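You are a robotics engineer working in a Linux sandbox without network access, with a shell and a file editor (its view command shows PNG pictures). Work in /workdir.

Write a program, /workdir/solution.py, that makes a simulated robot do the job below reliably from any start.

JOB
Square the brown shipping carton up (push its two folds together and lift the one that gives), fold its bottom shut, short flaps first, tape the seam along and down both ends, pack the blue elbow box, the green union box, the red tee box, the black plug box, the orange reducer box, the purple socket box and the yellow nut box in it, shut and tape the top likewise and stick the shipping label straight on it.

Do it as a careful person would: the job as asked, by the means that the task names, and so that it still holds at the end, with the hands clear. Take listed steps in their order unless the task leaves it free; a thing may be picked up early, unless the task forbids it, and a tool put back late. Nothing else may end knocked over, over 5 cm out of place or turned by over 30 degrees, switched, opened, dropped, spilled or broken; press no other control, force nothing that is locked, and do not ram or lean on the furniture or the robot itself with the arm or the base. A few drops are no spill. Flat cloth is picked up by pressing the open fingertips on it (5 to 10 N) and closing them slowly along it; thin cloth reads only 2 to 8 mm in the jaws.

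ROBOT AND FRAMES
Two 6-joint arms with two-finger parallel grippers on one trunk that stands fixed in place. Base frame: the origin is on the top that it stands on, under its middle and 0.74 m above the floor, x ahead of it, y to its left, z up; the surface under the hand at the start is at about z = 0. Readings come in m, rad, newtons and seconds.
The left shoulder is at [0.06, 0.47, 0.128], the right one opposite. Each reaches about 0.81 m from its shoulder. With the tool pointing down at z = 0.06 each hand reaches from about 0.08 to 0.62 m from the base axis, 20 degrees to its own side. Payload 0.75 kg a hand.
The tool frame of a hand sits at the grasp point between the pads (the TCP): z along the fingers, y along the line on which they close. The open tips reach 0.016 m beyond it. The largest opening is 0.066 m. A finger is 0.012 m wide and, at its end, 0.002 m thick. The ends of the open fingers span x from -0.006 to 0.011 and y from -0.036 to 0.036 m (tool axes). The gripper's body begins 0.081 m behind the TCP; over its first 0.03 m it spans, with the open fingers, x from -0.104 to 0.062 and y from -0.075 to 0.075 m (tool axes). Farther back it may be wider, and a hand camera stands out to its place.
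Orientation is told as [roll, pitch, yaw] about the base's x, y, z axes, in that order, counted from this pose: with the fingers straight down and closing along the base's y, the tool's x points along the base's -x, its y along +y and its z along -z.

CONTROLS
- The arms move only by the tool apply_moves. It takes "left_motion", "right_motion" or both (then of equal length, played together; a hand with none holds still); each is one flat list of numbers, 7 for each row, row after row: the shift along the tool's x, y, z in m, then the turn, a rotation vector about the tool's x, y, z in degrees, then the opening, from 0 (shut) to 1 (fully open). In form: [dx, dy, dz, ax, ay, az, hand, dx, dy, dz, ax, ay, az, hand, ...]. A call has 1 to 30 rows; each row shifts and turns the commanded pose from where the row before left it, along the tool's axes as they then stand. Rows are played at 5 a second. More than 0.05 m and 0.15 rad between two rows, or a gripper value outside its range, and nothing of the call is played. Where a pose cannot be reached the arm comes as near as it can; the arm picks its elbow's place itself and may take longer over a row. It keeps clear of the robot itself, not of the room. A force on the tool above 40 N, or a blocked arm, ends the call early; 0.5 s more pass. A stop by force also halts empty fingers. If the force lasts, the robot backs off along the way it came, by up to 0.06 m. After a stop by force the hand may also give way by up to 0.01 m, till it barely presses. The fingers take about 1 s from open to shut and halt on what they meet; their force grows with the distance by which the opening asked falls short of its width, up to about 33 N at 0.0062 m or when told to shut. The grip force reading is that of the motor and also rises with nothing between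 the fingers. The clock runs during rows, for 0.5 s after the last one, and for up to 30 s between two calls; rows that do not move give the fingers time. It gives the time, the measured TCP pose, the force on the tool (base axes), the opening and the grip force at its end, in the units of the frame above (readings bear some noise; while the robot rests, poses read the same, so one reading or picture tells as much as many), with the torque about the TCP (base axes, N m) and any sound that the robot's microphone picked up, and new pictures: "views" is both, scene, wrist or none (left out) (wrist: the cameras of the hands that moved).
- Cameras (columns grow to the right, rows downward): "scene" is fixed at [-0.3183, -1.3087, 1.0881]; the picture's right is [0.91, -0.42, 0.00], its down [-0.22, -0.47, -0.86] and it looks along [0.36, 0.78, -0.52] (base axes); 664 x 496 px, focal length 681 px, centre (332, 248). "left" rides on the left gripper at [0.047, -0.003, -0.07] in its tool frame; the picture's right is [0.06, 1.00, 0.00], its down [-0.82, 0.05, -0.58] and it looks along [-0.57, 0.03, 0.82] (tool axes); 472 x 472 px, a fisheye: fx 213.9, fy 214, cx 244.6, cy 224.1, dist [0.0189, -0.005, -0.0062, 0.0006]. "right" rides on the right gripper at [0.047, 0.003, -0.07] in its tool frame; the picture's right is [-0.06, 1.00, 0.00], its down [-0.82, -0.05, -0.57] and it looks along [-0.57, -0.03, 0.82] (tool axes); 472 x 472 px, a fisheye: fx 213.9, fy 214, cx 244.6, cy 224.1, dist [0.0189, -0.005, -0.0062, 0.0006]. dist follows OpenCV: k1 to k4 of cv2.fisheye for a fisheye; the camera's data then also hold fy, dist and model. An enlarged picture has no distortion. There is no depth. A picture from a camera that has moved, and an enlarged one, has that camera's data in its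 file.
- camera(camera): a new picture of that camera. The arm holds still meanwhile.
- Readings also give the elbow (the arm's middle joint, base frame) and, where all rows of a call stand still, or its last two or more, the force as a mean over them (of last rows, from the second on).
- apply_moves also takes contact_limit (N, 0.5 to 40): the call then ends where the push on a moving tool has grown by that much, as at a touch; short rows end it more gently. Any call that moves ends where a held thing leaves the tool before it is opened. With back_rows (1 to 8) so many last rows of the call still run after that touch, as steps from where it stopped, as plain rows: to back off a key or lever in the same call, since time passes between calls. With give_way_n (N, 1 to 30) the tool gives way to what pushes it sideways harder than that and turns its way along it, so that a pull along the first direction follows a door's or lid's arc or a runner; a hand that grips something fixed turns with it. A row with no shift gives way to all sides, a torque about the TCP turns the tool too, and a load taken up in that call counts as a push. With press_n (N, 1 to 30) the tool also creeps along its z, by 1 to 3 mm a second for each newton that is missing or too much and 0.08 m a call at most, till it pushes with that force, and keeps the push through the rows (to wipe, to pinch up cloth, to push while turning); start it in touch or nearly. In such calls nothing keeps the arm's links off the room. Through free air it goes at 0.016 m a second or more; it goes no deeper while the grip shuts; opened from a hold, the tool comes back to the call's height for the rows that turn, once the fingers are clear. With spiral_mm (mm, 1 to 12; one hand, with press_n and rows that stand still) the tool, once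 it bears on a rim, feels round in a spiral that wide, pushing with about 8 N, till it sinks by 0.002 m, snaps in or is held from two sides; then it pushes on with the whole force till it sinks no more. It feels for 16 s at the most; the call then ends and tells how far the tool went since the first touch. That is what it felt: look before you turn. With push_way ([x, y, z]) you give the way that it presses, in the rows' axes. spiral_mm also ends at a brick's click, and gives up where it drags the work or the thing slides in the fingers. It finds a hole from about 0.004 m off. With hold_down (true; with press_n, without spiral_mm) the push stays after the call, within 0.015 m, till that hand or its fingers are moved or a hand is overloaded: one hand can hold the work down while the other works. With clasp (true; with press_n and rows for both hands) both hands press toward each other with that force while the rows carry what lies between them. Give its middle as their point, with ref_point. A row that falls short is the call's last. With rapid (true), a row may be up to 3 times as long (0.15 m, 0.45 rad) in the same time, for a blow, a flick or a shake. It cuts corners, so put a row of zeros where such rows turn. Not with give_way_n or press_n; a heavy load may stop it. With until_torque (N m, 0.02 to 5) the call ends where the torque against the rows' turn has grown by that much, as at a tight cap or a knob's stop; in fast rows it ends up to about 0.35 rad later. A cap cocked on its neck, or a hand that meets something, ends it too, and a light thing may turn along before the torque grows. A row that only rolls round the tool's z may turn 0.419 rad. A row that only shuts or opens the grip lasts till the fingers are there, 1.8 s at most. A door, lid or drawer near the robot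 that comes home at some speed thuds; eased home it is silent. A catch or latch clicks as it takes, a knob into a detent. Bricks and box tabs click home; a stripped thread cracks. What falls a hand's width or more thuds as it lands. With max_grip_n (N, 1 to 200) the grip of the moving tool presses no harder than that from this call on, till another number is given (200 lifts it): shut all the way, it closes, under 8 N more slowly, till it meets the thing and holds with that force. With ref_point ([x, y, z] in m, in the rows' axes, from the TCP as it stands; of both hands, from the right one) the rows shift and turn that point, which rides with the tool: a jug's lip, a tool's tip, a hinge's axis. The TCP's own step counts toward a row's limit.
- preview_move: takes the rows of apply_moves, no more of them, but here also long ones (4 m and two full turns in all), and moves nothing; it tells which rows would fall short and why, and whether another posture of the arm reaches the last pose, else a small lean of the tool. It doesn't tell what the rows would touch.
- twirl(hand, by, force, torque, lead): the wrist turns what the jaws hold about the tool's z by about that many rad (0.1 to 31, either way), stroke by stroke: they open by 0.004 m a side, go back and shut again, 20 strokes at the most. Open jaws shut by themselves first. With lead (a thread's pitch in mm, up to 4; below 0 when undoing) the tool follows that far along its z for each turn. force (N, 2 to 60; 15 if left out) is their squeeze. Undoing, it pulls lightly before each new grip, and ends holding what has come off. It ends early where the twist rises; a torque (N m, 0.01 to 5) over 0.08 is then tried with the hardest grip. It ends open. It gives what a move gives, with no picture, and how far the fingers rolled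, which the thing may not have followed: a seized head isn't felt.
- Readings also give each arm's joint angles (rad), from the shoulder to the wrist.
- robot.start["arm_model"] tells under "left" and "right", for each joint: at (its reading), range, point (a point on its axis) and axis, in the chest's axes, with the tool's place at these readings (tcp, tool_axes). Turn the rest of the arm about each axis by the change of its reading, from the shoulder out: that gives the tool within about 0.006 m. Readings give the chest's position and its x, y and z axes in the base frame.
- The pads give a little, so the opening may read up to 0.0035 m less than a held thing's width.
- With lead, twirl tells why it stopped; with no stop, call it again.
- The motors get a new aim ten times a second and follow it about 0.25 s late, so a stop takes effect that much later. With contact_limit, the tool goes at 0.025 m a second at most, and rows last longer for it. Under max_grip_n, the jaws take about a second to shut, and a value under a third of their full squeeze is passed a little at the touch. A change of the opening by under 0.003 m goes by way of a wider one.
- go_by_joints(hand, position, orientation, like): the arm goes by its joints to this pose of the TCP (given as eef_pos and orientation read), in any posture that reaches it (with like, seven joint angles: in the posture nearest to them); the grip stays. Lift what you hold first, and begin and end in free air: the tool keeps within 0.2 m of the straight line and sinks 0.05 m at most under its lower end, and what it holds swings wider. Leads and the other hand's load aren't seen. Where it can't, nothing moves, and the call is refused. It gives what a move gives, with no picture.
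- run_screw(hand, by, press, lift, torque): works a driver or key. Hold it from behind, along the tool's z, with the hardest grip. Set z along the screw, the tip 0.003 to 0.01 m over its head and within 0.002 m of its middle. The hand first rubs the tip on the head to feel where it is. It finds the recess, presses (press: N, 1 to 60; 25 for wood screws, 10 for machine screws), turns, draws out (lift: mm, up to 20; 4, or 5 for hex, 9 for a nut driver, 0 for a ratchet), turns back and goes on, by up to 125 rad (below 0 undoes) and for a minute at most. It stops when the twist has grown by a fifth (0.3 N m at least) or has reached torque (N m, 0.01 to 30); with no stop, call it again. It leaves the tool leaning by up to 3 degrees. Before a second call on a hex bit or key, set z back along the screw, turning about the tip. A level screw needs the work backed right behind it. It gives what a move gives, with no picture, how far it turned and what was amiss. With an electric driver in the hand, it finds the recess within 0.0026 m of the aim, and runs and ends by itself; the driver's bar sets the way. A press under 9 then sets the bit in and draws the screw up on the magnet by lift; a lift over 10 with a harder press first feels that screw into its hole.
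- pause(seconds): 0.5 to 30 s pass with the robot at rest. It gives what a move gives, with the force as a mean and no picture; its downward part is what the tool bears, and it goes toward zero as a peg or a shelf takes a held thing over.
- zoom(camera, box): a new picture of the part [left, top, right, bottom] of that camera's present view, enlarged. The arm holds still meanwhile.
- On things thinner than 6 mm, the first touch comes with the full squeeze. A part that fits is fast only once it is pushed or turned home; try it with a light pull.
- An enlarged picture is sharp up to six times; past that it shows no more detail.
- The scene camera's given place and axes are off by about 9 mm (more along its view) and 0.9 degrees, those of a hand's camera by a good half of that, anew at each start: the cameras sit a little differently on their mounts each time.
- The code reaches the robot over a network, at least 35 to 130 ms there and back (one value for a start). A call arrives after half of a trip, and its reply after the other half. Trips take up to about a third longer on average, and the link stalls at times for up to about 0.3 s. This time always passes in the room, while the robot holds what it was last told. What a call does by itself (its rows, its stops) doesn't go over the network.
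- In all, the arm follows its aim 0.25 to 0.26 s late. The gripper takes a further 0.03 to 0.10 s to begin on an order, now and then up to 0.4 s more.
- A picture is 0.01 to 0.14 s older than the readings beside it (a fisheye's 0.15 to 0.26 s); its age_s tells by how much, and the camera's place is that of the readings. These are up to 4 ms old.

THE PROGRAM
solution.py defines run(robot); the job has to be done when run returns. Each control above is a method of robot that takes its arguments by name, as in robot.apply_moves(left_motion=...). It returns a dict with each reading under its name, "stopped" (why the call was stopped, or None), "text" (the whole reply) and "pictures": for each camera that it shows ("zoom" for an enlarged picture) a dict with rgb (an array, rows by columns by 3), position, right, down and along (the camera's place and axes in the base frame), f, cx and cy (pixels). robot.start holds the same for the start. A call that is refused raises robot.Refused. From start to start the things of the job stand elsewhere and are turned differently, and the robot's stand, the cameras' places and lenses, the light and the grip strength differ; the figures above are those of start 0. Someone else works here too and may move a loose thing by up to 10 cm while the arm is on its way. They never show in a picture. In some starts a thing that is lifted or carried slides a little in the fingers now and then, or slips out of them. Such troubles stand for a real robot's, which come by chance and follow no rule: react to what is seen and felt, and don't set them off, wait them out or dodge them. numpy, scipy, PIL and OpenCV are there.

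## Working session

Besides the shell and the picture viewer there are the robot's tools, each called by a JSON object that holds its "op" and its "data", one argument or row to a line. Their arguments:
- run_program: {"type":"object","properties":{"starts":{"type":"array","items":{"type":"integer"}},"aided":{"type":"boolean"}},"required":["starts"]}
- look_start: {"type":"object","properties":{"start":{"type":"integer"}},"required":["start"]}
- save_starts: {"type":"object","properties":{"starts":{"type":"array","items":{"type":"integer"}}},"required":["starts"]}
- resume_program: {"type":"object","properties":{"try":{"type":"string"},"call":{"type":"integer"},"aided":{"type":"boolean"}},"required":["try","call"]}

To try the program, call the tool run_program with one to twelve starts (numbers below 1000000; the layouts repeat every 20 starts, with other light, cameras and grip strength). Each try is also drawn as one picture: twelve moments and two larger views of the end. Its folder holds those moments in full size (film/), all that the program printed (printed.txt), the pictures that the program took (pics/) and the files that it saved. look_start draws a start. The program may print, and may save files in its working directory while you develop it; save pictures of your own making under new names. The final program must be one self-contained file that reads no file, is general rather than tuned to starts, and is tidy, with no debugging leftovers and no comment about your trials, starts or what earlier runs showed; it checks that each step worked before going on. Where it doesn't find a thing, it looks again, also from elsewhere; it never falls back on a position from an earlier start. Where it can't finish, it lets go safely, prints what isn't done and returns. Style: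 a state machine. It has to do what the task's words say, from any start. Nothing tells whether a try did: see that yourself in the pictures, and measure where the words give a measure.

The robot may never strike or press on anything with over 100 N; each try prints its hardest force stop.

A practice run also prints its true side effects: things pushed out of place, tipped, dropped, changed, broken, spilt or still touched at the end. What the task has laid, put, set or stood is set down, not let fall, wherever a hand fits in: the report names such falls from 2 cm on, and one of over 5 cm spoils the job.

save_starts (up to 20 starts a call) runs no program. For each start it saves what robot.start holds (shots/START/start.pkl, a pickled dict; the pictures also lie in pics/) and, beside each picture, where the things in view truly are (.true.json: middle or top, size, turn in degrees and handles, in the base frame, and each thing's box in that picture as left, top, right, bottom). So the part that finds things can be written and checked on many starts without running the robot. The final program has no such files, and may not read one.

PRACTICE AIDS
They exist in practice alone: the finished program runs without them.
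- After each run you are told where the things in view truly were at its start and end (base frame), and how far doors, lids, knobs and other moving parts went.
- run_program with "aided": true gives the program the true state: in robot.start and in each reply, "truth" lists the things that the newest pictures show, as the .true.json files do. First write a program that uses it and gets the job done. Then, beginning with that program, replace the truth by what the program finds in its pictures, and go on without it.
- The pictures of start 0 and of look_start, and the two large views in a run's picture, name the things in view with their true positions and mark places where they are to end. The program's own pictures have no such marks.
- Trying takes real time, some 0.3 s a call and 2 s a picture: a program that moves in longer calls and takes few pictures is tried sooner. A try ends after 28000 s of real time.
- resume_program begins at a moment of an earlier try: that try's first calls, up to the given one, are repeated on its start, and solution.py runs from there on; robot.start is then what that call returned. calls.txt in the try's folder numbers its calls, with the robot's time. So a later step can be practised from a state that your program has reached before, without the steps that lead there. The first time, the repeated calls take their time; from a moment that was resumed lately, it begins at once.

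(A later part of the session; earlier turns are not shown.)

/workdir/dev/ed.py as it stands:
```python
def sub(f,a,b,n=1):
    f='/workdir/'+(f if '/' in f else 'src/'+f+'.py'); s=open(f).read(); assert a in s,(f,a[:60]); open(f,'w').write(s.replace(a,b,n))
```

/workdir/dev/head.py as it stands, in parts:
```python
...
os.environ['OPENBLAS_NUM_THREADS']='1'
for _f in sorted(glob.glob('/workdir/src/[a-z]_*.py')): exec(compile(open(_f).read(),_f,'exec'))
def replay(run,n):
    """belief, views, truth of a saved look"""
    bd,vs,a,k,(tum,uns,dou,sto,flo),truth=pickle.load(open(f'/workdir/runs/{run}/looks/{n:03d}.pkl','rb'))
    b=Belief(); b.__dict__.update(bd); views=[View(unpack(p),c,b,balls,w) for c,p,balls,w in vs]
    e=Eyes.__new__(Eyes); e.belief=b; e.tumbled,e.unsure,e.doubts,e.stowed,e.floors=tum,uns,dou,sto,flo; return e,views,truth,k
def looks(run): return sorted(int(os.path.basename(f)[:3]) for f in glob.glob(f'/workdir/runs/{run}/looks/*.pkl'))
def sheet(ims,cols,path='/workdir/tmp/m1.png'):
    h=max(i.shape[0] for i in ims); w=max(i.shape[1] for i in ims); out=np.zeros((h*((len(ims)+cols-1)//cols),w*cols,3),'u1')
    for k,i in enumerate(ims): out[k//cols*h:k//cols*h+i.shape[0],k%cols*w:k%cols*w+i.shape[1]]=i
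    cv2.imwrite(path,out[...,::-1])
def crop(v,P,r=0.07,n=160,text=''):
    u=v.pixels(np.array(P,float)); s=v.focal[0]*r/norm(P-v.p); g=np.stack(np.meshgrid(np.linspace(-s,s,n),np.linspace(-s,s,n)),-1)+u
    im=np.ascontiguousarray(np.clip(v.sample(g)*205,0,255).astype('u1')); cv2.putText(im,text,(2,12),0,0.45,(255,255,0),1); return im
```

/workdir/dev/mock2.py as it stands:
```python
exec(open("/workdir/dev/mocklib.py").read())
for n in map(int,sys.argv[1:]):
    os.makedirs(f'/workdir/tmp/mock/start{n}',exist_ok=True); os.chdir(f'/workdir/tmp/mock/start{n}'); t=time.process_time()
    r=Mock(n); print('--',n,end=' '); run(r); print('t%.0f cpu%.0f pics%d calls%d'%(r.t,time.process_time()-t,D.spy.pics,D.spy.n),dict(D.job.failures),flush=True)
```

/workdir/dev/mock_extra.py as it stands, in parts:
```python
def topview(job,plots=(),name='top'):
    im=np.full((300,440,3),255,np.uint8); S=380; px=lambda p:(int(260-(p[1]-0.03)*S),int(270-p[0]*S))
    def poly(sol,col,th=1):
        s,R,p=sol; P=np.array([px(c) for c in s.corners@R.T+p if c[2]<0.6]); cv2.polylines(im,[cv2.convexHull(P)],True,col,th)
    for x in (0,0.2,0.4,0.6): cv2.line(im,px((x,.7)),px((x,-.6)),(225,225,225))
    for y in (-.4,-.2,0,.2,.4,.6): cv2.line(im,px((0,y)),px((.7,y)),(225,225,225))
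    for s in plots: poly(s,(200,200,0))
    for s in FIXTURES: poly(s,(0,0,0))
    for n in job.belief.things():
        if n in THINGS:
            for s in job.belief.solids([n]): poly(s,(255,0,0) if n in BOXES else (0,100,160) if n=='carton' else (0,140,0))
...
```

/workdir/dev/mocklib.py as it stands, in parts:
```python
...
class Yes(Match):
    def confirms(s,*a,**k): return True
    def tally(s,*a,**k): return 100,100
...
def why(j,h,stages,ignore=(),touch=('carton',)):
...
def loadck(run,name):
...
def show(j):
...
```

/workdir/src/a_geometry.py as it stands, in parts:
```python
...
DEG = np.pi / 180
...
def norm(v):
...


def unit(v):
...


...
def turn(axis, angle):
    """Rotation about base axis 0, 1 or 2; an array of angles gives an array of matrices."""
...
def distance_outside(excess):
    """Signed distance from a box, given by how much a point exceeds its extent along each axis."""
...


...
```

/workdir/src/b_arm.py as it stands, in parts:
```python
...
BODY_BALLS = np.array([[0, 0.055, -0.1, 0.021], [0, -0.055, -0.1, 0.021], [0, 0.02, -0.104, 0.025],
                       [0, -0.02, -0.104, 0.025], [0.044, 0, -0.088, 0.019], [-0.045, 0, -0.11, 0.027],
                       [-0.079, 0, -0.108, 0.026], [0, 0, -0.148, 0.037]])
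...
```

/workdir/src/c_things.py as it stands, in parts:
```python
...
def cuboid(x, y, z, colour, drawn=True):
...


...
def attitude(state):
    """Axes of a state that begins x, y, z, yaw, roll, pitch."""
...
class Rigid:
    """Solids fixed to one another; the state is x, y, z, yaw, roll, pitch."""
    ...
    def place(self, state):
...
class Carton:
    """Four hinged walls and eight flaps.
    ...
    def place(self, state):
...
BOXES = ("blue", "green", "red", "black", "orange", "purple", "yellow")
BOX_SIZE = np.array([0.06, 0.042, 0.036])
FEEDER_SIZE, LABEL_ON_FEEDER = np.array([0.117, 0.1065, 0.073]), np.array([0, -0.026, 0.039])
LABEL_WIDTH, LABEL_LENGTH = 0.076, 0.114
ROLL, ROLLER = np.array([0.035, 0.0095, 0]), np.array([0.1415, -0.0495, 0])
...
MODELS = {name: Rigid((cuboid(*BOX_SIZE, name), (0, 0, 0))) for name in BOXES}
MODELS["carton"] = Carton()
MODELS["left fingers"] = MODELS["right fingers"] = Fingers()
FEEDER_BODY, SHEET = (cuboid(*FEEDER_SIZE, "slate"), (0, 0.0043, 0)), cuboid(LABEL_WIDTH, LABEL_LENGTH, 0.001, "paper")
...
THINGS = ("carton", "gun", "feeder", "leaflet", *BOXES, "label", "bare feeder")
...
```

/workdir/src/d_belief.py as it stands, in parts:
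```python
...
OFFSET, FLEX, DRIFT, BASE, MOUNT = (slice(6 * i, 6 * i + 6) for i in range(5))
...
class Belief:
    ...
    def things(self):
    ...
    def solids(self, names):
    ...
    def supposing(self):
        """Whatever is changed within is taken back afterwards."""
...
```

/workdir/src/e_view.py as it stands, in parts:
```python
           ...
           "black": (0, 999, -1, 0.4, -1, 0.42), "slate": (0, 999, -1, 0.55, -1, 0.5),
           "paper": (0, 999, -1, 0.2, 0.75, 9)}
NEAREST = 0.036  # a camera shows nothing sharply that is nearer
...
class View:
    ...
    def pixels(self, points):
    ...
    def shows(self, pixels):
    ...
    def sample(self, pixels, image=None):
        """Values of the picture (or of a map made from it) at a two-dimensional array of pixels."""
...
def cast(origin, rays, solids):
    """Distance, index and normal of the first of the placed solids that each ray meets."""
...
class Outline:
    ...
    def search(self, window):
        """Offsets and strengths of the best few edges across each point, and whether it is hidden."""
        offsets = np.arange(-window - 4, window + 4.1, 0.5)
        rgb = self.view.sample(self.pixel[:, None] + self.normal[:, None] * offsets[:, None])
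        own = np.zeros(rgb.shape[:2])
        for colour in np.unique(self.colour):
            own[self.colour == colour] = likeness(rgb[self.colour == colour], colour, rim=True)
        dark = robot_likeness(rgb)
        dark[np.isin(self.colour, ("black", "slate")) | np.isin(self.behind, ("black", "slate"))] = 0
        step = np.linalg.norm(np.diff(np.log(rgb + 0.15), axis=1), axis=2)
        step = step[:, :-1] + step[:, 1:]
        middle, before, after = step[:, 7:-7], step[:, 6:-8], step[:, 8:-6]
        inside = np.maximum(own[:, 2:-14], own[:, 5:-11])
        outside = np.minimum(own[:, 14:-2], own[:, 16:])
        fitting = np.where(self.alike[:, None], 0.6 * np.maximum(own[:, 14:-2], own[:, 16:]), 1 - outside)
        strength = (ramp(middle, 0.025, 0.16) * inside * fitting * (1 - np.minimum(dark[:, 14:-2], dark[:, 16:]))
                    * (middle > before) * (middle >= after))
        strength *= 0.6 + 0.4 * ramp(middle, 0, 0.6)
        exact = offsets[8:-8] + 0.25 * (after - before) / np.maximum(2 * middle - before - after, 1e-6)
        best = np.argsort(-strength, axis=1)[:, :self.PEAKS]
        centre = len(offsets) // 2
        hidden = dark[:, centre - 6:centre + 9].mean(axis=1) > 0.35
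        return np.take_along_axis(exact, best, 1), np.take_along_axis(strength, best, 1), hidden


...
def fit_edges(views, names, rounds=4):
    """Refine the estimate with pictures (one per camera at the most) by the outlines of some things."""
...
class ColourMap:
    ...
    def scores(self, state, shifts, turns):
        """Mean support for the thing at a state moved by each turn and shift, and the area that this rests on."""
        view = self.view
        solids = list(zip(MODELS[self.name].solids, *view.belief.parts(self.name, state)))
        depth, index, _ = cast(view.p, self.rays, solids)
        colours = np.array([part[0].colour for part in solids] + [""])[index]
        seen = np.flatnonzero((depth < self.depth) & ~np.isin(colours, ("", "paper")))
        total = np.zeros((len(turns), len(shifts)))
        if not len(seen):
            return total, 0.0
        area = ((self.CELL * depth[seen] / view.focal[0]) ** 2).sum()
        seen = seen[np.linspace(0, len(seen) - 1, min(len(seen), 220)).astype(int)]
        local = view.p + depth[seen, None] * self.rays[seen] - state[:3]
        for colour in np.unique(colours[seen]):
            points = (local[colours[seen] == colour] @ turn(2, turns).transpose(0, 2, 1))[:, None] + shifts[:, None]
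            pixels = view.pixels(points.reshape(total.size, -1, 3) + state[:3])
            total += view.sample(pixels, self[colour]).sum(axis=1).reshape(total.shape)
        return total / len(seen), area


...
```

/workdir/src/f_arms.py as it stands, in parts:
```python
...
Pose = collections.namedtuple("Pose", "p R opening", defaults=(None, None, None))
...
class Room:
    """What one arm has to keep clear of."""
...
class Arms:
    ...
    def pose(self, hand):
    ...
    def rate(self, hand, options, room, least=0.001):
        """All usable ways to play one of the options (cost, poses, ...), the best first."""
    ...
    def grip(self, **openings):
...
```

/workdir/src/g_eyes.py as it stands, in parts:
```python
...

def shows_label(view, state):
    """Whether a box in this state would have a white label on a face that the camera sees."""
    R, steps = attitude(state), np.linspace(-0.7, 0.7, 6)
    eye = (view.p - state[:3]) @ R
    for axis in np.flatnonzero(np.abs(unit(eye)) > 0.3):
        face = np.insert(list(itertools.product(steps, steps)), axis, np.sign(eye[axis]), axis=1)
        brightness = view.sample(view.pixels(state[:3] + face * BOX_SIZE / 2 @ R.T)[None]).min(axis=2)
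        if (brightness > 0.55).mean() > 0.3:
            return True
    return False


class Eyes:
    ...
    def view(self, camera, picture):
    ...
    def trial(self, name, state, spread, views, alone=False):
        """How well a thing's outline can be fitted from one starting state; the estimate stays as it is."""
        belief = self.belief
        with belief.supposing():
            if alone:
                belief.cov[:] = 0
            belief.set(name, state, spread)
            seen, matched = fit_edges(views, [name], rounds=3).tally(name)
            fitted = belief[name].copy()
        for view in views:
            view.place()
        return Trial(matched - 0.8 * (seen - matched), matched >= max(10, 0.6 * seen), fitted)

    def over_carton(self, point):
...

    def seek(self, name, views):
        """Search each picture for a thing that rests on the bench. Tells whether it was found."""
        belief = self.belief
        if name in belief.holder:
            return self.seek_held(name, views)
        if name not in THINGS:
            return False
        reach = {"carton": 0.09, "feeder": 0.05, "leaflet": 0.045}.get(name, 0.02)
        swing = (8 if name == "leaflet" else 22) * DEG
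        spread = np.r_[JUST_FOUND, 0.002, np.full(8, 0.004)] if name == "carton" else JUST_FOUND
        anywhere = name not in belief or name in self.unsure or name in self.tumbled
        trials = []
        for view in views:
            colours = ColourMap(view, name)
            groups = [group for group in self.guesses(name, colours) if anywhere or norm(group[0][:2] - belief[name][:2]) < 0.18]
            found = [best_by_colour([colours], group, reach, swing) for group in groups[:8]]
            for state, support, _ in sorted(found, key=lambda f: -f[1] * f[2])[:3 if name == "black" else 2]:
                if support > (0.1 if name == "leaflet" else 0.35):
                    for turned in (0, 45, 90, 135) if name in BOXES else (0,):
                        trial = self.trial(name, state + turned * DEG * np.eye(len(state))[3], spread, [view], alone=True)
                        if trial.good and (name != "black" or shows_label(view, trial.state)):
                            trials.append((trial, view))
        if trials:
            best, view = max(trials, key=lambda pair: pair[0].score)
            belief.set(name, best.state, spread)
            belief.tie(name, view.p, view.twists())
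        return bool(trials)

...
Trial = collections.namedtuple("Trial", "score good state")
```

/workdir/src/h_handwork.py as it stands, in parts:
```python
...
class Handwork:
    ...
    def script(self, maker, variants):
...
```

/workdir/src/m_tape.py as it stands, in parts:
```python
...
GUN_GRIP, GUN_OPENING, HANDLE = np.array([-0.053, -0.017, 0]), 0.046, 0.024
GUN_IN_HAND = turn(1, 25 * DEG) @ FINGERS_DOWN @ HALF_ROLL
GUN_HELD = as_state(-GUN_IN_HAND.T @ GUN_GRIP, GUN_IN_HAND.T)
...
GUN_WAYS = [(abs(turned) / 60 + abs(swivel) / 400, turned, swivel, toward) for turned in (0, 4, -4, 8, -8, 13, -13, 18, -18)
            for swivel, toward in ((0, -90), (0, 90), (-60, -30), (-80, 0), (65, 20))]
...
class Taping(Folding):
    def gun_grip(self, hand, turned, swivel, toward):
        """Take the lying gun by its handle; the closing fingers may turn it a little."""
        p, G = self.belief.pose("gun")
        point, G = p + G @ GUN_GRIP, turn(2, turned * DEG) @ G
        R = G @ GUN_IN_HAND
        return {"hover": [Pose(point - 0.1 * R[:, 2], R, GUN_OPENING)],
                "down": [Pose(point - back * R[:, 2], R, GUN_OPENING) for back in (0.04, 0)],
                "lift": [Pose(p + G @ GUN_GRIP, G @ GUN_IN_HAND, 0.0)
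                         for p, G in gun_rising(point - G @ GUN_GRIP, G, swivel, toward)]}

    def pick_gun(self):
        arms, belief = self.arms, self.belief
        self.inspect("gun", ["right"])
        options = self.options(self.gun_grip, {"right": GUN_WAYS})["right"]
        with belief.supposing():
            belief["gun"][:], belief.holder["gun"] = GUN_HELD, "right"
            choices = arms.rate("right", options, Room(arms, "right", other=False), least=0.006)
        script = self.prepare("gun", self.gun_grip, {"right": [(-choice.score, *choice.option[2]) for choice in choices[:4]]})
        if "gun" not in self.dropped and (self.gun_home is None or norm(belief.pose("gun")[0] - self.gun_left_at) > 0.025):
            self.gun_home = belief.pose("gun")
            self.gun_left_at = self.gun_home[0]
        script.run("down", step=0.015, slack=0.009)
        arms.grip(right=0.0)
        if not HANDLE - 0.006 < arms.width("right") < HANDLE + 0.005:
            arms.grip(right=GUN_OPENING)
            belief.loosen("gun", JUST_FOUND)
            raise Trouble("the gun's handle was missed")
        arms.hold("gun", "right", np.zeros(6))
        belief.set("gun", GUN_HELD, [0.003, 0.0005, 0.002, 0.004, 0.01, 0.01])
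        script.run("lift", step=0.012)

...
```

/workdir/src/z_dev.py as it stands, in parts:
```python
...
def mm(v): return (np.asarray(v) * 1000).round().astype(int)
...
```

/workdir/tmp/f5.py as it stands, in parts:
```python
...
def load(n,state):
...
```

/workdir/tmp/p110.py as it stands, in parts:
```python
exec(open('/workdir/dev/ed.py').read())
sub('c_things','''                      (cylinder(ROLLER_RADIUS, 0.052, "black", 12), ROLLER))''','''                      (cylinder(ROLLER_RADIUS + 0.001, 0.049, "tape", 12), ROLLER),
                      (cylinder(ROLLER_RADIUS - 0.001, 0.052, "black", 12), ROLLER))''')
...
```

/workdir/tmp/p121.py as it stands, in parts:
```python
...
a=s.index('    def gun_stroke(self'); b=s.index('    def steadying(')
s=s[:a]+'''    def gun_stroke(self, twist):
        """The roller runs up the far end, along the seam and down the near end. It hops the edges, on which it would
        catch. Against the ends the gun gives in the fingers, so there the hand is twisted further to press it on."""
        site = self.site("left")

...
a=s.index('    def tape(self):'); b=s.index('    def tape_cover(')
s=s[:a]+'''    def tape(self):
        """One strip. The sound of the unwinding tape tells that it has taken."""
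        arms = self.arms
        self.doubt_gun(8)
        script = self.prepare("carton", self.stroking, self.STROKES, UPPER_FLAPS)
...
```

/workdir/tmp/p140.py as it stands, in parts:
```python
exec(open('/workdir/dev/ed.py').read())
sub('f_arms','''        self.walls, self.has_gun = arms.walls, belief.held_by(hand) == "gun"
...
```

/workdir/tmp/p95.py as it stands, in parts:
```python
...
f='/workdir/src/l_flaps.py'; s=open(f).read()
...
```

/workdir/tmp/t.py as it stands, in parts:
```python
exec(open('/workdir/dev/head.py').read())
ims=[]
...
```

View /workdir/tmp/m1.png

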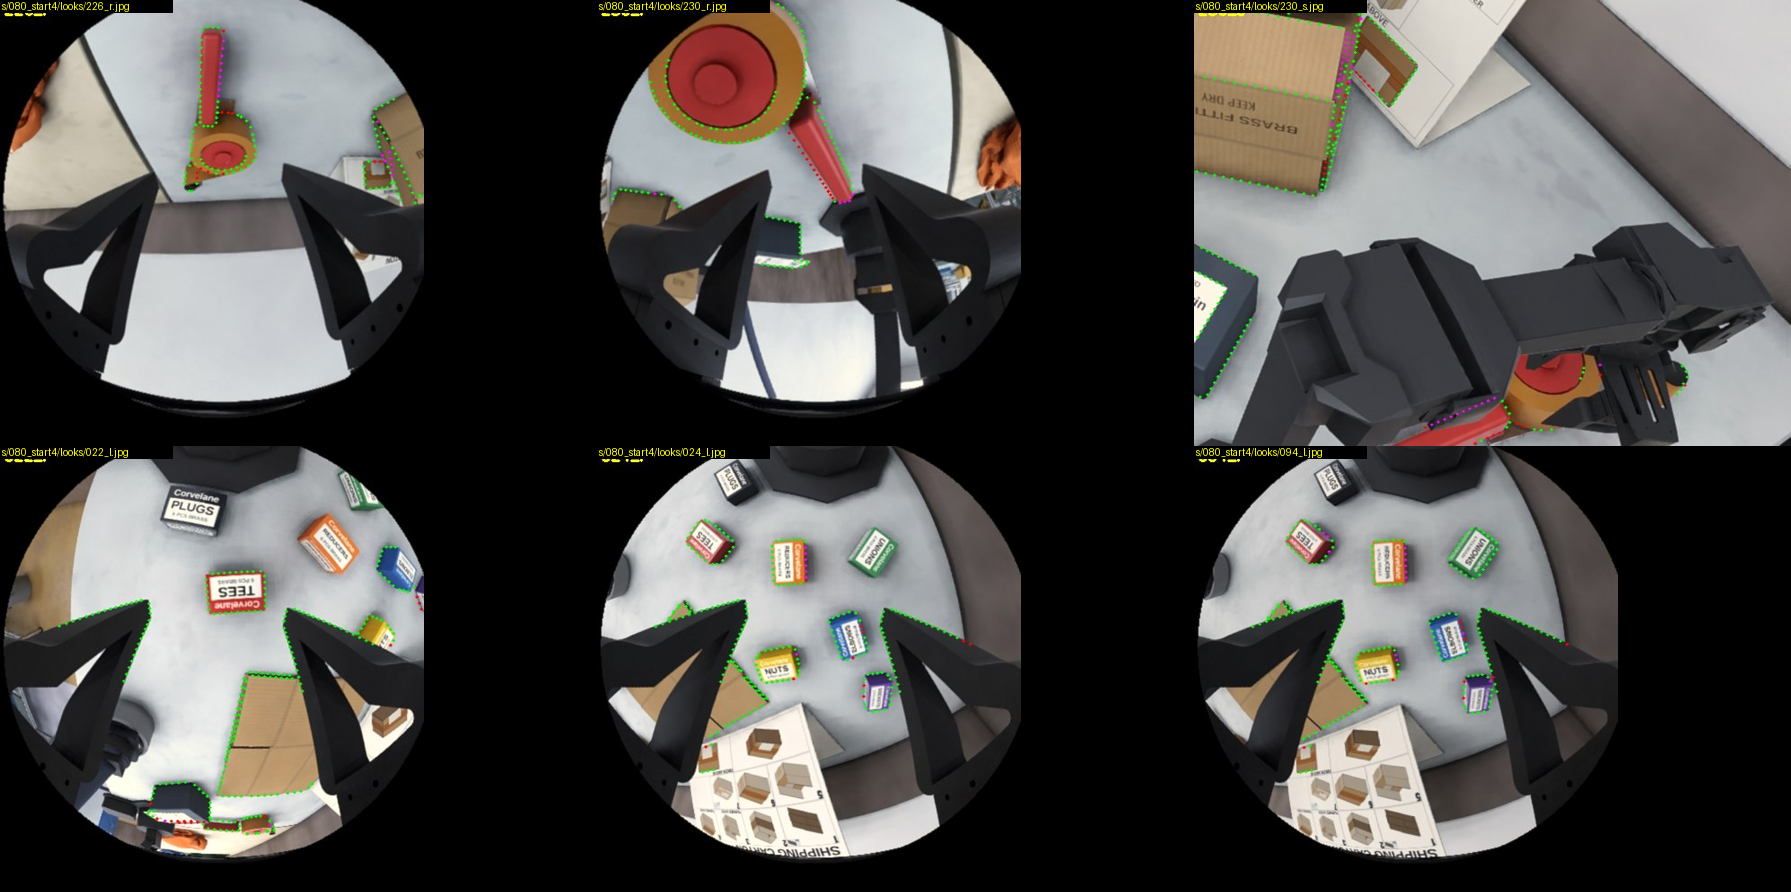

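```bash
cd /workdir && cat > tmp/t8.py <<'E'
exec(open('/workdir/dev/mocklib.py').read())
j=loadck('080_start4','take_gun'); show(j); b=j.belief; a=j.arms
p,G=b.pose('gun')
fing=MODELS['right fingers']
for turned in (0,8,-8,13,-13,18,-18):
    st=j.gun_grip('right',turned,0,90); P=st['down'][-1]
    axes,cs=fing.place([GUN_OPENING]); pts=[]
    for s,R,c in zip(fing.solids,axes,cs):
        for u,v in zip(s.starts,s.ends): pts+=[c+u+(v-u)*t for t in np.linspace(0,1,12)]
    W=P.p+np.array(pts)@P.R.T; L=(W-p)@G
    d=np.stack([np.linalg.norm(L[:,:2]-ROLL[:2],axis=1)-0.053,np.abs(L[:,2])-0.024],1)
    d2=np.stack([np.linalg.norm(L[:,:2]-ROLL[:2],axis=1)-0.037,np.abs(L[:,2])-0.027],1)
    B=P.p+BODY_BALLS[:,:3]@P.R.T; Lb=(B-p)@G; d3=np.stack([np.linalg.norm(Lb[:,:2]-ROLL[:2],axis=1)-0.053,np.abs(Lb[:,2])-0.029],1)
    print(turned,mm(distance_outside(d).min()),mm(distance_outside(d2).min()),mm((distance_outside(d3)-BODY_BALLS[:,3]).min()),mm(W[:,2].min()))
options=j.options(j.gun_grip,{'right':GUN_WAYS})['right']
with b.supposing():
    b['gun'][:],b.holder['gun']=GUN_HELD,'right'
    for c in a.rate('right',options,Room(a,'right',other=False),least=0.006)[:12]: print(round(c.score,2),c.option[2],c.start.round(1))
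    for o in options[:5]: print(o[2],why(j,'right',j.gun_grip('right',*o[2]),touch=()))
print(mm(b['right'][OFFSET]))
E
python3 tmp/t8.py; grep -h -A4 "===== take_gun" runs/080_start*/log.txt | grep "go r.*\[.*,.*,.*\] q"
```

```text
carton [311 -56 126] [-42.   0.   0.]; gun [ 377 -466   29] [-8.  0. -0.]; feeder [ 125 -252   38] [-57.  -0.   0.]; leaflet [459  27   0] [ 4. -0. 30.]; blue [357 373  18] [-8. -0. -0.]; green [257 457  18] [120.   0.   0.]; red [124 255  18] [17. -0. -0.]; black [ 73 371  18] [86. -0.  0.]; orange [219 344  17] [155.   0.  -0.]; purple [484 378  17] [157.   0.   0.]; yellow [349 249  18] [74. -0.  0.]; walls [0.665 0.59 ]
0 2 12 13 10
8 5 15 13 10
-8 1 11 13 10
13 7 17 13 10
-13 -2 8 13 10
18 8 19 13 10
-18 -5 3 13 10
0.23 [-13, 0, 90] [-0.1  0.1  1.8  0.1  1.6 -2.9]
0.23 [-18, -60, -30] [-0.2  0.1  1.8  0.1  1.6 -2.9]
0.21 [-18, -80, 0] [-0.2  0.1  1.8  0.1  1.6 -2.9]
0.1 [-18, 0, 90] [-0.2  0.1  1.8  0.1  1.6 -2.9]
0.08 [-13, -60, -30] [-0.1  0.1  1.8  0.1  1.6 -2.9]
0.06 [-8, 0, 90] [-0.1  0.1  1.8  0.1  1.6 -3. ]
0.03 [-13, -80, 0] [-0.1  0.1  1.8  0.1  1.6 -2.9]
-0.09 [-8, -60, -30] [-0.1  0.1  1.8  0.1  1.6 -3. ]
-0.11 [18, 0, -90] [ 0.   0.2  1.8 -0.1  1.6  3. ]
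-0.14 [-8, -80, 0] [-0.1  0.1  1.8  0.1  1.6 -3. ]
-0.28 [18, 65, 20] [ 0.   0.2  1.8 -0.1  1.6  3. ]
[0, 0, -90] m0.29 j4@hover0 g-20@lift8 | lost@lift7
[0, 0, 90] m0.22 j4@lift8 g-55@lift7 | lost@lift5
[0, -60, -30] m0.22 j5@lift7 g-18@lift0 | lost@lift5
[0, -80, 0] m0.03 j6@lift3 g-20@lift6 | m-0.08 j4@hover0 g-20@lift6
[0, 65, 20] m0.28 j4@lift3 g-38@lift2 | lost@lift4
[-8 -7  2 42 11 21]
#262 t521   go r 0.36 [18, 0, -90] q[ 0.1  0.1  1.9 -0.1  1.6  3. ]
#253 t481   go r 1.03 [13, 0, -90] q[ 0.2  0.   2.  -0.2  1.6  2.8]
#191 t399   go r 0.57 [-18, -60, -30] q[-0.   0.5  1.3  0.1  1.8 -3. ]
#226 t490   go r 0.76 [-18, -60, -30] q[-0.2  0.1  1.8  0.1  1.6 -2.9]
#203 t406   go r 0.75 [18, 0, -90] q[ 0.2  0.1  1.9 -0.1  1.6  2.9]
#463 t884   go r 1.51 [0, 0, -90] q[ 0.1  0.1  1.9 -0.1  1.6  2.9]
#220 t409   go r 0.53 [-18, -60, -30] q[ 0.   0.2  1.8  0.1  1.6 -2.9]
#254 t474   go r 1.32 [-18, -60, -30] q[-0.1  0.5  1.3  0.2  1.7 -2.7]
#615 t1068   go r 1.43 [-4, -60, -30] q[-0.   0.5  1.3  0.2  1.7 -2.7]
```

```bash
cd /workdir && cat > tmp/p141.py <<'E'
exec(open('/workdir/dev/ed.py').read())
sub('m_tape','''        """Take the lying gun by its handle; the closing fingers may turn it a little."""
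        p, G = self.belief.pose("gun")
        point, G = p + G @ GUN_GRIP, turn(2, turned * DEG) @ G
        R = G @ GUN_IN_HAND
        return {"hover": [Pose(point - 0.1 * R[:, 2], R, GUN_OPENING)],
                "down": [Pose(point - back * R[:, 2], R, GUN_OPENING) for back in (0.04, 0)],
''','''        """Take the lying gun by its handle. Fingers that come askew keep off the roll and first squeeze the gun straight."""
        p, G = self.belief.pose("gun")
        shy = 0.0005 * max(0, -turned) * X
        first, G = p + G @ (GUN_GRIP - shy), turn(2, turned * DEG) @ G
        point, R = first + G @ shy, G @ GUN_IN_HAND
        return {"hover": [Pose(first - 0.1 * R[:, 2], R, GUN_OPENING)],
                "down": [Pose(first - back * R[:, 2], R, GUN_OPENING) for back in (0.04, 0)],
                "straighten": [Pose(first, R, 0.0)] * 2 + [Pose(first, R, 0.034)] * 2 + [Pose(point, R, 0.034)],
''')
sub('m_tape','''        script.run("down", step=0.015, slack=0.009)
        arms.grip(right=0.0)
''','''        script.run("down", step=0.015, slack=0.009)
        if script.variants["right"][0] < 0:
            script.run("straighten")
        arms.grip(right=0.0)
''')
E
python3 tmp/p141.py; cat > tmp/t9.py <<'E'
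exec(open('/workdir/dev/head.py').read())
# unwarp faces of the black box from saved looks
def face(v,p,R,axis,sign,k=3000):
    o=[i for i in range(3) if i!=axis]; a=np.arange(-BOX_SIZE[o[0]]/2-0.003,BOX_SIZE[o[0]]/2+0.003,1/k); c=np.arange(-BOX_SIZE[o[1]]/2-0.003,BOX_SIZE[o[1]]/2+0.003,1/k)[::-1]
    P=np.zeros((len(c),len(a),3)); P[...,o[0]]=a; P[...,o[1]]=c[:,None]; P[...,axis]=sign*BOX_SIZE[axis]/2
    return np.clip(v.sample(v.pixels(p+P@R.T))*205,0,255).astype('u1')
best={}
for run in ('080_start5','080_start8','080_start1'):
  for n in looks(run):
    bd=pickle.load(open(f'/workdir/runs/{run}/looks/{n:03d}.pkl','rb'))[0]
    if n>130 and n<400: continue
    e,views,truth,k=replay(run,n); b=e.belief
    names=[x for x in BOXES if x in b]
    if not names: continue
    m=fit_edges(views,[x for x in b.things() if x in THINGS])
    for name in ('black','blue','red'):
        if name not in b or not m.confirms(name): continue
        p,R=b.pose(name)
        for v in views:
            if not v.shows(v.pixels(p)): continue
            for axis in range(3):
                eye=(v.p-p)@R; s=np.sign(eye[axis]); q=abs(unit(eye)[axis])**2*v.focal[0]/norm(eye)
                key=(run,name,axis,s)
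                if name not in b.holder and q>best.get(key,(0,))[0]: best[key]=(q,face(v,p,R,axis,s))
ims=[]
for name in ('black','blue'):
  for run in ('080_start5','080_start8','080_start1'):
    for axis,s in ((2,1),(1,1),(1,-1),(0,1),(0,-1)): ims.append(best.get((run,name,axis,s),(0,np.zeros((10,10,3),'u1')))[1])
sheet(ims,5)
E
python3 tmp/t9.py
```

```text
(no output)
```

View /workdir/tmp/m1.png

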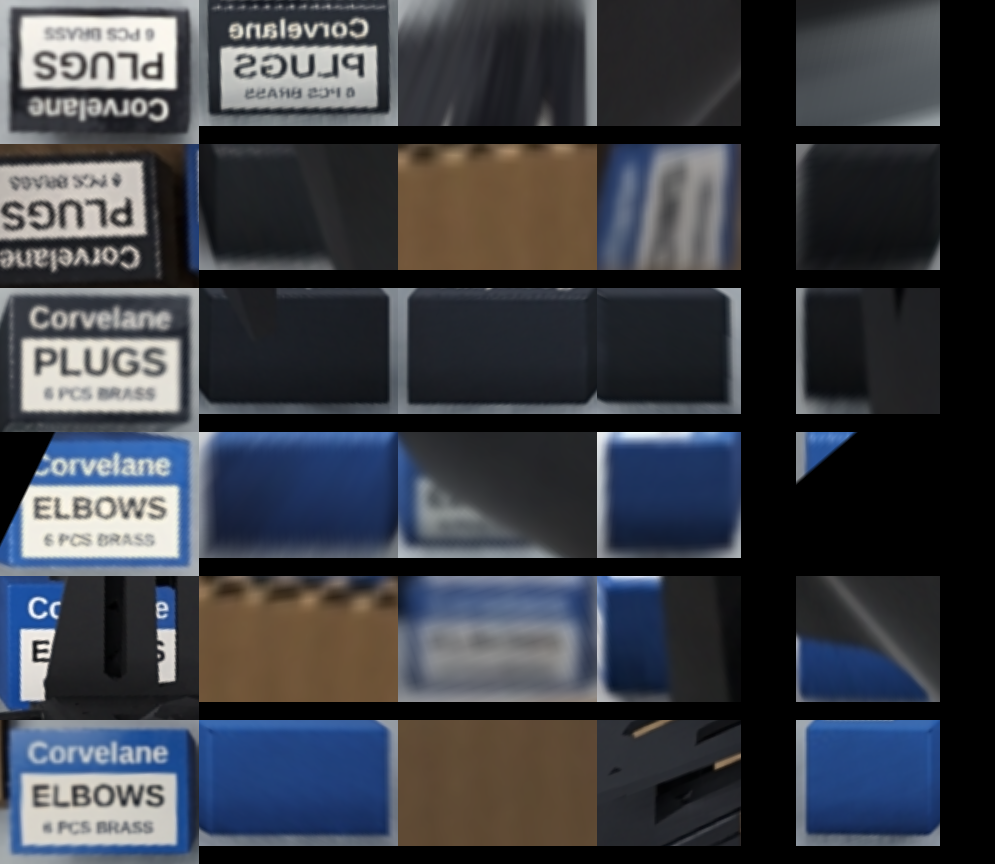

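```bash
cd /workdir && cat > tmp/t10.py <<'E'
exec(open('/workdir/dev/head.py').read())
# measure label rectangle on the top of boxes from truth-free fits
acc=[]; accs=[]
for run in ('080_start5','080_start8','080_start1','080_start3'):
  for n in looks(run):
    if n>130 and n<400: continue
    e,views,truth,k=replay(run,n); b=e.belief
    if not [x for x in BOXES if x in b]: continue
    m=fit_edges(views,[x for x in b.things() if x in THINGS])
    for name in ('blue','red','purple','green'):
        if name not in b or name in b.holder or name in e.stowed: continue
        s,g=m.tally(name)
        if g<20 or g<0.9*s: continue
        p,R=b.pose(name)
        for v in views:
            eye=(v.p-p)@R
            if not v.shows(v.pixels(p)) or v.focal[0]/norm(eye)<1000: continue
            a=np.arange(-0.033,0.0331,0.0003); c=np.arange(-0.024,0.0241,0.0003)
            if unit(eye)[2]>0.7:
                P=np.zeros((len(c),len(a),3)); P[...,0]=a; P[...,1]=c[:,None]; P[...,2]=0.018
                im=v.sample(v.pixels(p+P@R.T)).min(axis=2)
                if im[20:55,30:-30].mean()<im[-55:-20,30:-30].mean(): im=im[::-1,::-1]; sy=1
                else: sy=-1
                acc.append(im)
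                if unit(eye)[1]*sy>0.4:
                    P=np.zeros((len(c),len(a),3)); P[...,0]=a; P[...,2]=c[:,None]; P[...,1]=0.021*sy
                    accs.append(v.sample(v.pixels(p+P@R.T)).min(axis=2))
print(len(acc),len(accs))
for A in (acc,accs):
    M=np.median(A,axis=0); print((M[:,40:-40].mean(1)[::3]*100).astype(int)); print(mm(c[::3]*10)); print((M[25:45].mean(0)[::3]*100).astype(int)[[*range(10),*range(-10,0)]],mm(a[::3]*10)[[*range(10),*range(-10,0)]])
E
python3 tmp/t10.py
```

```text
49 6
[ 58  57  54  43  34  29  41  83 107 109 108 100  90  88  89  93 105 111 111 110 106  91  78  81  82  75  77  79  74  86 105 111 110  91  50  30  30  42  67  74  73  74  74  67  47  35  30  28  28  31  35  32  35  39]
[-240 -231 -222 -213 -204 -195 -186 -177 -168 -159 -150 -141 -132 -123 -114 -105  -96  -87  -78  -69  -60  -51  -42  -33  -24  -15   -6    3   12   21   30   39   48   57   66   75   84   93  102  111  120  129  138  147  156  165  174  183  192
  201  210  219  228  237]
[ 58  54  52  41  37  29  29  41  83 105 108  99  56  33  28  29  29  27  26  31] [-330 -321 -312 -303 -294 -285 -276 -267 -258 -249  246  255  264  273  282  291  300  309  318  327]
[ 54  53  51  49  47  45  41  31  28  28  44  59  59  53  50  50  54  60  69  71  70  60  53  48  48  48  48  50  57  72  78  71  48  35  30  34  44  48  49  49  47  37  31  29  28  28  32  35  31  29  30  46  85 102]
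[-240 -231 -222 -213 -204 -195 -186 -177 -168 -159 -150 -141 -132 -123 -114 -105  -96  -87  -78  -69  -60  -51  -42  -33  -24  -15   -6    3   12   21   30   39   48   57   66   75   84   93  102  111  120  129  138  147  156  165  174  183  192
  201  210  219  228  237]
[58 55 45 23 20 18 17 18 20 24 42 41 22 18 18 18 25 37 41 46] [-330 -321 -312 -303 -294 -285 -276 -267 -258 -249  246  255  264  273  282  291  300  309  318  327]
```

```bash
cd /workdir && cp -r src tmp/src_080 && cat > tmp/p142.py <<'E'
exec(open('/workdir/dev/ed.py').read())
sub('c_things','''MODELS["carton"] = Carton()
''','''MODELS["black"] = Rigid((cuboid(*BOX_SIZE, "black"), (0, 0, 0)), (cuboid(0.0526, 0.024, 0.0004, "print"), TOP_PRINT),
                        (cuboid(0.0526, 0.0004, 0.0204, "print"), SIDE_PRINT))
MODELS["carton"] = Carton()
''')
sub('c_things','''FEEDER_SIZE, LABEL_ON_FEEDER =''','''TOP_PRINT, SIDE_PRINT = np.array([0, -0.006, 0.018]), np.array([0, -0.021, -0.005])
FEEDER_SIZE, LABEL_ON_FEEDER =''')
sub('e_view','''"paper": (0, 999, -1, 0.2, 0.75, 9)}''','''"paper": (0, 999, -1, 0.2, 0.75, 9), "print": (0, 999, -1, 0.3, 0.45, 9)}''')
sub('e_view','''        dark[np.isin(self.colour, ("black", "slate")) | np.isin(self.behind, ("black", "slate"))] = 0
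''','''        dark[np.isin(self.colour, ("black", "slate", "print")) | np.isin(self.behind, ("black", "slate"))] = 0
''')
sub('e_view','''        outside = np.minimum(own[:, 14:-2], own[:, 16:])
''','''        outside = np.minimum(own[:, 14:-2], own[:, 16:])
        framed, black = self.colour == "print", self.colour == "black"
        outside[framed] = np.minimum(outside, own[:, 11:-5])[framed]
''')
sub('e_view','''        hidden = dark[:, centre - 6:centre + 9].mean(axis=1) > 0.35
''','''        hidden = dark[:, centre - 6:centre + 9].mean(axis=1) > 0.35
        hidden |= black & (rgb[:, centre:centre + 9].max(axis=(1, 2)) < 0.5)
''')
sub('e_view','''        colours = np.array([part[0].colour for part in solids] + [""])[index]
''','''        colours = np.array([part[0].colour.replace("print", self.name) for part in solids] + [""])[index]
''')
sub('g_eyes','''def shows_label(view, state):
    """Whether a box in this state would have a white label on a face that the camera sees."""
    R, steps = attitude(state), np.linspace(-0.7, 0.7, 6)
    eye = (view.p - state[:3]) @ R
    for axis in np.flatnonzero(np.abs(unit(eye)) > 0.3):
        face = np.insert(list(itertools.product(steps, steps)), axis, np.sign(eye[axis]), axis=1)
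        brightness = view.sample(view.pixels(state[:3] + face * BOX_SIZE / 2 @ R.T)[None]).min(axis=2)
        if (brightness > 0.55).mean() > 0.3:
            return True
    return False
''','''def framed_prints(view, height):
    """Middle and direction of the white patches in a black frame that, at this height, are the size of a box's print."""
    found, white = [], view.rgb.min(axis=2)
    for level in (0.45, 0.7):
        _, patches, stats, _ = cv2.connectedComponentsWithStats((white > level).astype(np.uint8), connectivity=4)
        for k in np.flatnonzero((stats[:, cv2.CC_STAT_AREA] > 50) & (stats[:, cv2.CC_STAT_AREA] < 20000)):
            patch = (patches == k).astype(np.uint8)
            rays = view.rays(cv2.convexHull(cv2.findNonZero(patch))[:, 0])
            if rays[:, 2].max() < -0.3 and view.p[2] > height:
                corners = view.p + rays * (height - view.p[2]) / rays[:, 2:]
                middle, size, angle = cv2.minAreaRect(corners[:, :2].astype(np.float32))
                surround = view.rgb[cv2.dilate(patch, np.ones((5, 5), np.uint8)) > patch]
                if (0.038 < max(size) < 0.066 and 0.015 < min(size) < 0.032 and np.ptp(surround, axis=1).mean() < 0.14
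                        and all(norm(middle - other) > 0.006 for other, _ in found)):
                    found.append((np.array(middle), (angle + 90 * (size[0] < size[1])) * DEG))
    return found
''')
sub('g_eyes','''            for state, support, _ in sorted(found, key=lambda f: -f[1] * f[2])[:3 if name == "black" else 2]:
                if support > (0.1 if name == "leaflet" else 0.35):
                    for turned in (0, 45, 90, 135) if name in BOXES else (0,):
                        trial = self.trial(name, state + turned * DEG * np.eye(len(state))[3], spread, [view], alone=True)
                        if trial.good and (name != "black" or shows_label(view, trial.state)):
                            trials.append((trial, view))
''','''            turns = range(0, 360 if name == "black" else 180 if name in BOXES else 1, 45)
            starts = [state + turned * DEG * np.eye(len(state))[3]
                      for state, support, _ in sorted(found, key=lambda f: -f[1] * f[2])[:2]
                      if support > (0.1 if name == "leaflet" else 0.35) for turned in turns]
            if name == "black":
                starts += [state for state in self.by_print(view) if anywhere or norm(state[:2] - belief[name][:2]) < 0.18]
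            trials += [(self.trial(name, state, spread, [view], alone=True), view) for state in starts]
        trials = [(trial, view) for trial, view in trials if trial.good]
''')
sub('g_eyes','''    def seek(self, name, views):''','''    def by_print(self, view):
        """States in which the black box would explain a white patch; it has no colour to be found by."""
        states = []
        for floor, (roll, spot) in itertools.product(self.floors, ((0, TOP_PRINT), (-90, SIDE_PRINT))[:1 + ("black" in self.tumbled)]):
            lying = turn(0, roll * DEG) @ spot
            for middle, yaw in framed_prints(view, floor + 2 * lying[2]):
                places = [(np.r_[middle, floor + 2 * lying[2]] - turn(2, a) @ lying, a) for a in (yaw, yaw + np.pi)]
                states += [np.r_[p, a, roll * DEG, 0] for p, a in places if floor == 0 or self.over_carton(p)]
        return states

    def seek(self, name, views):''')
sub('g_eyes','''            seen, matched = fit_edges(views, [name], rounds=3).tally(name)
''','''            match = fit_edges(views, [name], rounds=3)
''')
sub('g_eyes','''        return Trial(matched - 0.8 * (seen - matched), matched >= max(10, 0.6 * seen), fitted)
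''','''        seen, matched = match.tally(name)
        printed = name != "black" or matched - match.tally(name, 0)[1] >= 6
        return Trial(matched - 0.8 * (seen - matched), match.confirms(name) and printed, fitted)
''')
E
python3 tmp/p142.py; cat > tmp/t11.py <<'E'
import sys
exec(open('/workdir/dev/head.py').read().replace('/workdir/src/',sys.argv[1]))
import time
rows=[]; ims=[]
for s in map(int,sys.argv[2:]):
  run=f'080_start{s}'; line=''; t0=time.time()
  for n in looks(run):
    tr=pickle.load(open(f'/workdir/runs/{run}/looks/{n:03d}.pkl','rb'))[-1]; t=next((x for k,x in tr.items() if k.startswith('black') and k.endswith('box')),None)
    if t is None: continue
    e,views,truth,k=replay(run,n); b=e.belief
    if 'black' in b.holder or 'black' in e.stowed and n%3: continue
    T=np.array(t['centre']); fresh=t['n']>n-len(views)
    vs=[v for v in views if v.camera=='left']
    if not vs: continue
    v=vs[0]
    m=fit_edges(views,[x for x in b.things() if x in THINGS and x!='black']) if len(b.things())>3 else None
    b.absent.add('black')
    near=v.shows(v.pixels(T)) and norm(T-v.p)<0.4 and cast(v.p,unit(T+0.018*Z-v.p)[None],b.solids(b.things()))[0][0]>norm(T+0.018*Z-v.p)-0.01
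    if not near and n%4: continue
    ok=e.seek('black',[v]); err=norm(b.pose('black')[0]-T) if ok else 0
    c='+' if ok and err<0.02 else 'X' if ok else '-' if near else '.'
    if c=='+': m=fit_edges([v],['black']); c='+' if m.confirms('black') else '?'
    line+=c if c in '+.' else ' %d%s '%(n,c)
    if c in '-X?': ims.append(crop(v,b.pose('black')[0] if c=='X' else T,0.06,130,'%d/%d%s'%(s,n,c)))
  print(s,line,'%.0fs'%(time.time()-t0),flush=True)
if ims: sheet(ims[:60],10,'/workdir/tmp/m%d.png'%(1+('080' in sys.argv[1])))
E
(python3 tmp/t11.py /workdir/tmp/src_080/ 0 1 2 3 4 5 6 7 8 9 > tmp/o1.txt 2>&1 &) ; python3 tmp/t11.py /workdir/src/ 0 1 2 3 4 5 6 7 8 9; sleep 5; cat tmp/o1.txt
```

```text
0  7-  9- .+ 18-  21-  58-  67-  8s
1 . 20- ++ 52- +++ 69-  73X ++++..........++.++. 381- + 388X + 409X  413X  416X  445X  473X  508X  536X +. 599X  627X  655X  56s
2  7X + 13X . 19-  24- +++ 59-  63- +++.. 90-  94?  108? ++.....++.+ 22s
3 .+ 25- ++++ 91- . 128- .. 299-  303-  307-  17s
4 ..++..++..... 10s
5 .. 22- +++++++.+.. 296- .... 324X  329-  333- .+ 357X  25s
6 +++ 25-  50-  61-  72-  6s
7 ...+++++++... 14s
8 .+++........++... 364X ..+++ 417X  446X  474X  503X  513X  38s
9 ++.+.+++ 50- .+ 68X  8s
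0  7- ++ 15-  18- +++ 7s
1 .++++++ 65-  69?  73- + 79? ++..........++.++.++.+ 409-  413-  416-  445-  473-  508X  536X  564- . 599-  627X  655-  36s
2  7X + 13X .+ 24- +++ 59-  63- + 70? +.. 90-  94-  108- + 162? .....++.+ 22s
3 .+ 25- ++++ 91- . 128- .. 299-  303-  307-  14s
4 .. 22?  24? .. 92-  94? ..... 9s
5 ..+++++++ 103- .+.. 296- ..... 329X  333X .++ 20s
6 +++ 25-  50- + 72-  5s
7 ...+++++++... 14s
8 .+ 55- +........++......++++ 446- + 503-  513X  25s
9 ++.+.+++ 50- .+ 68-  5s
```

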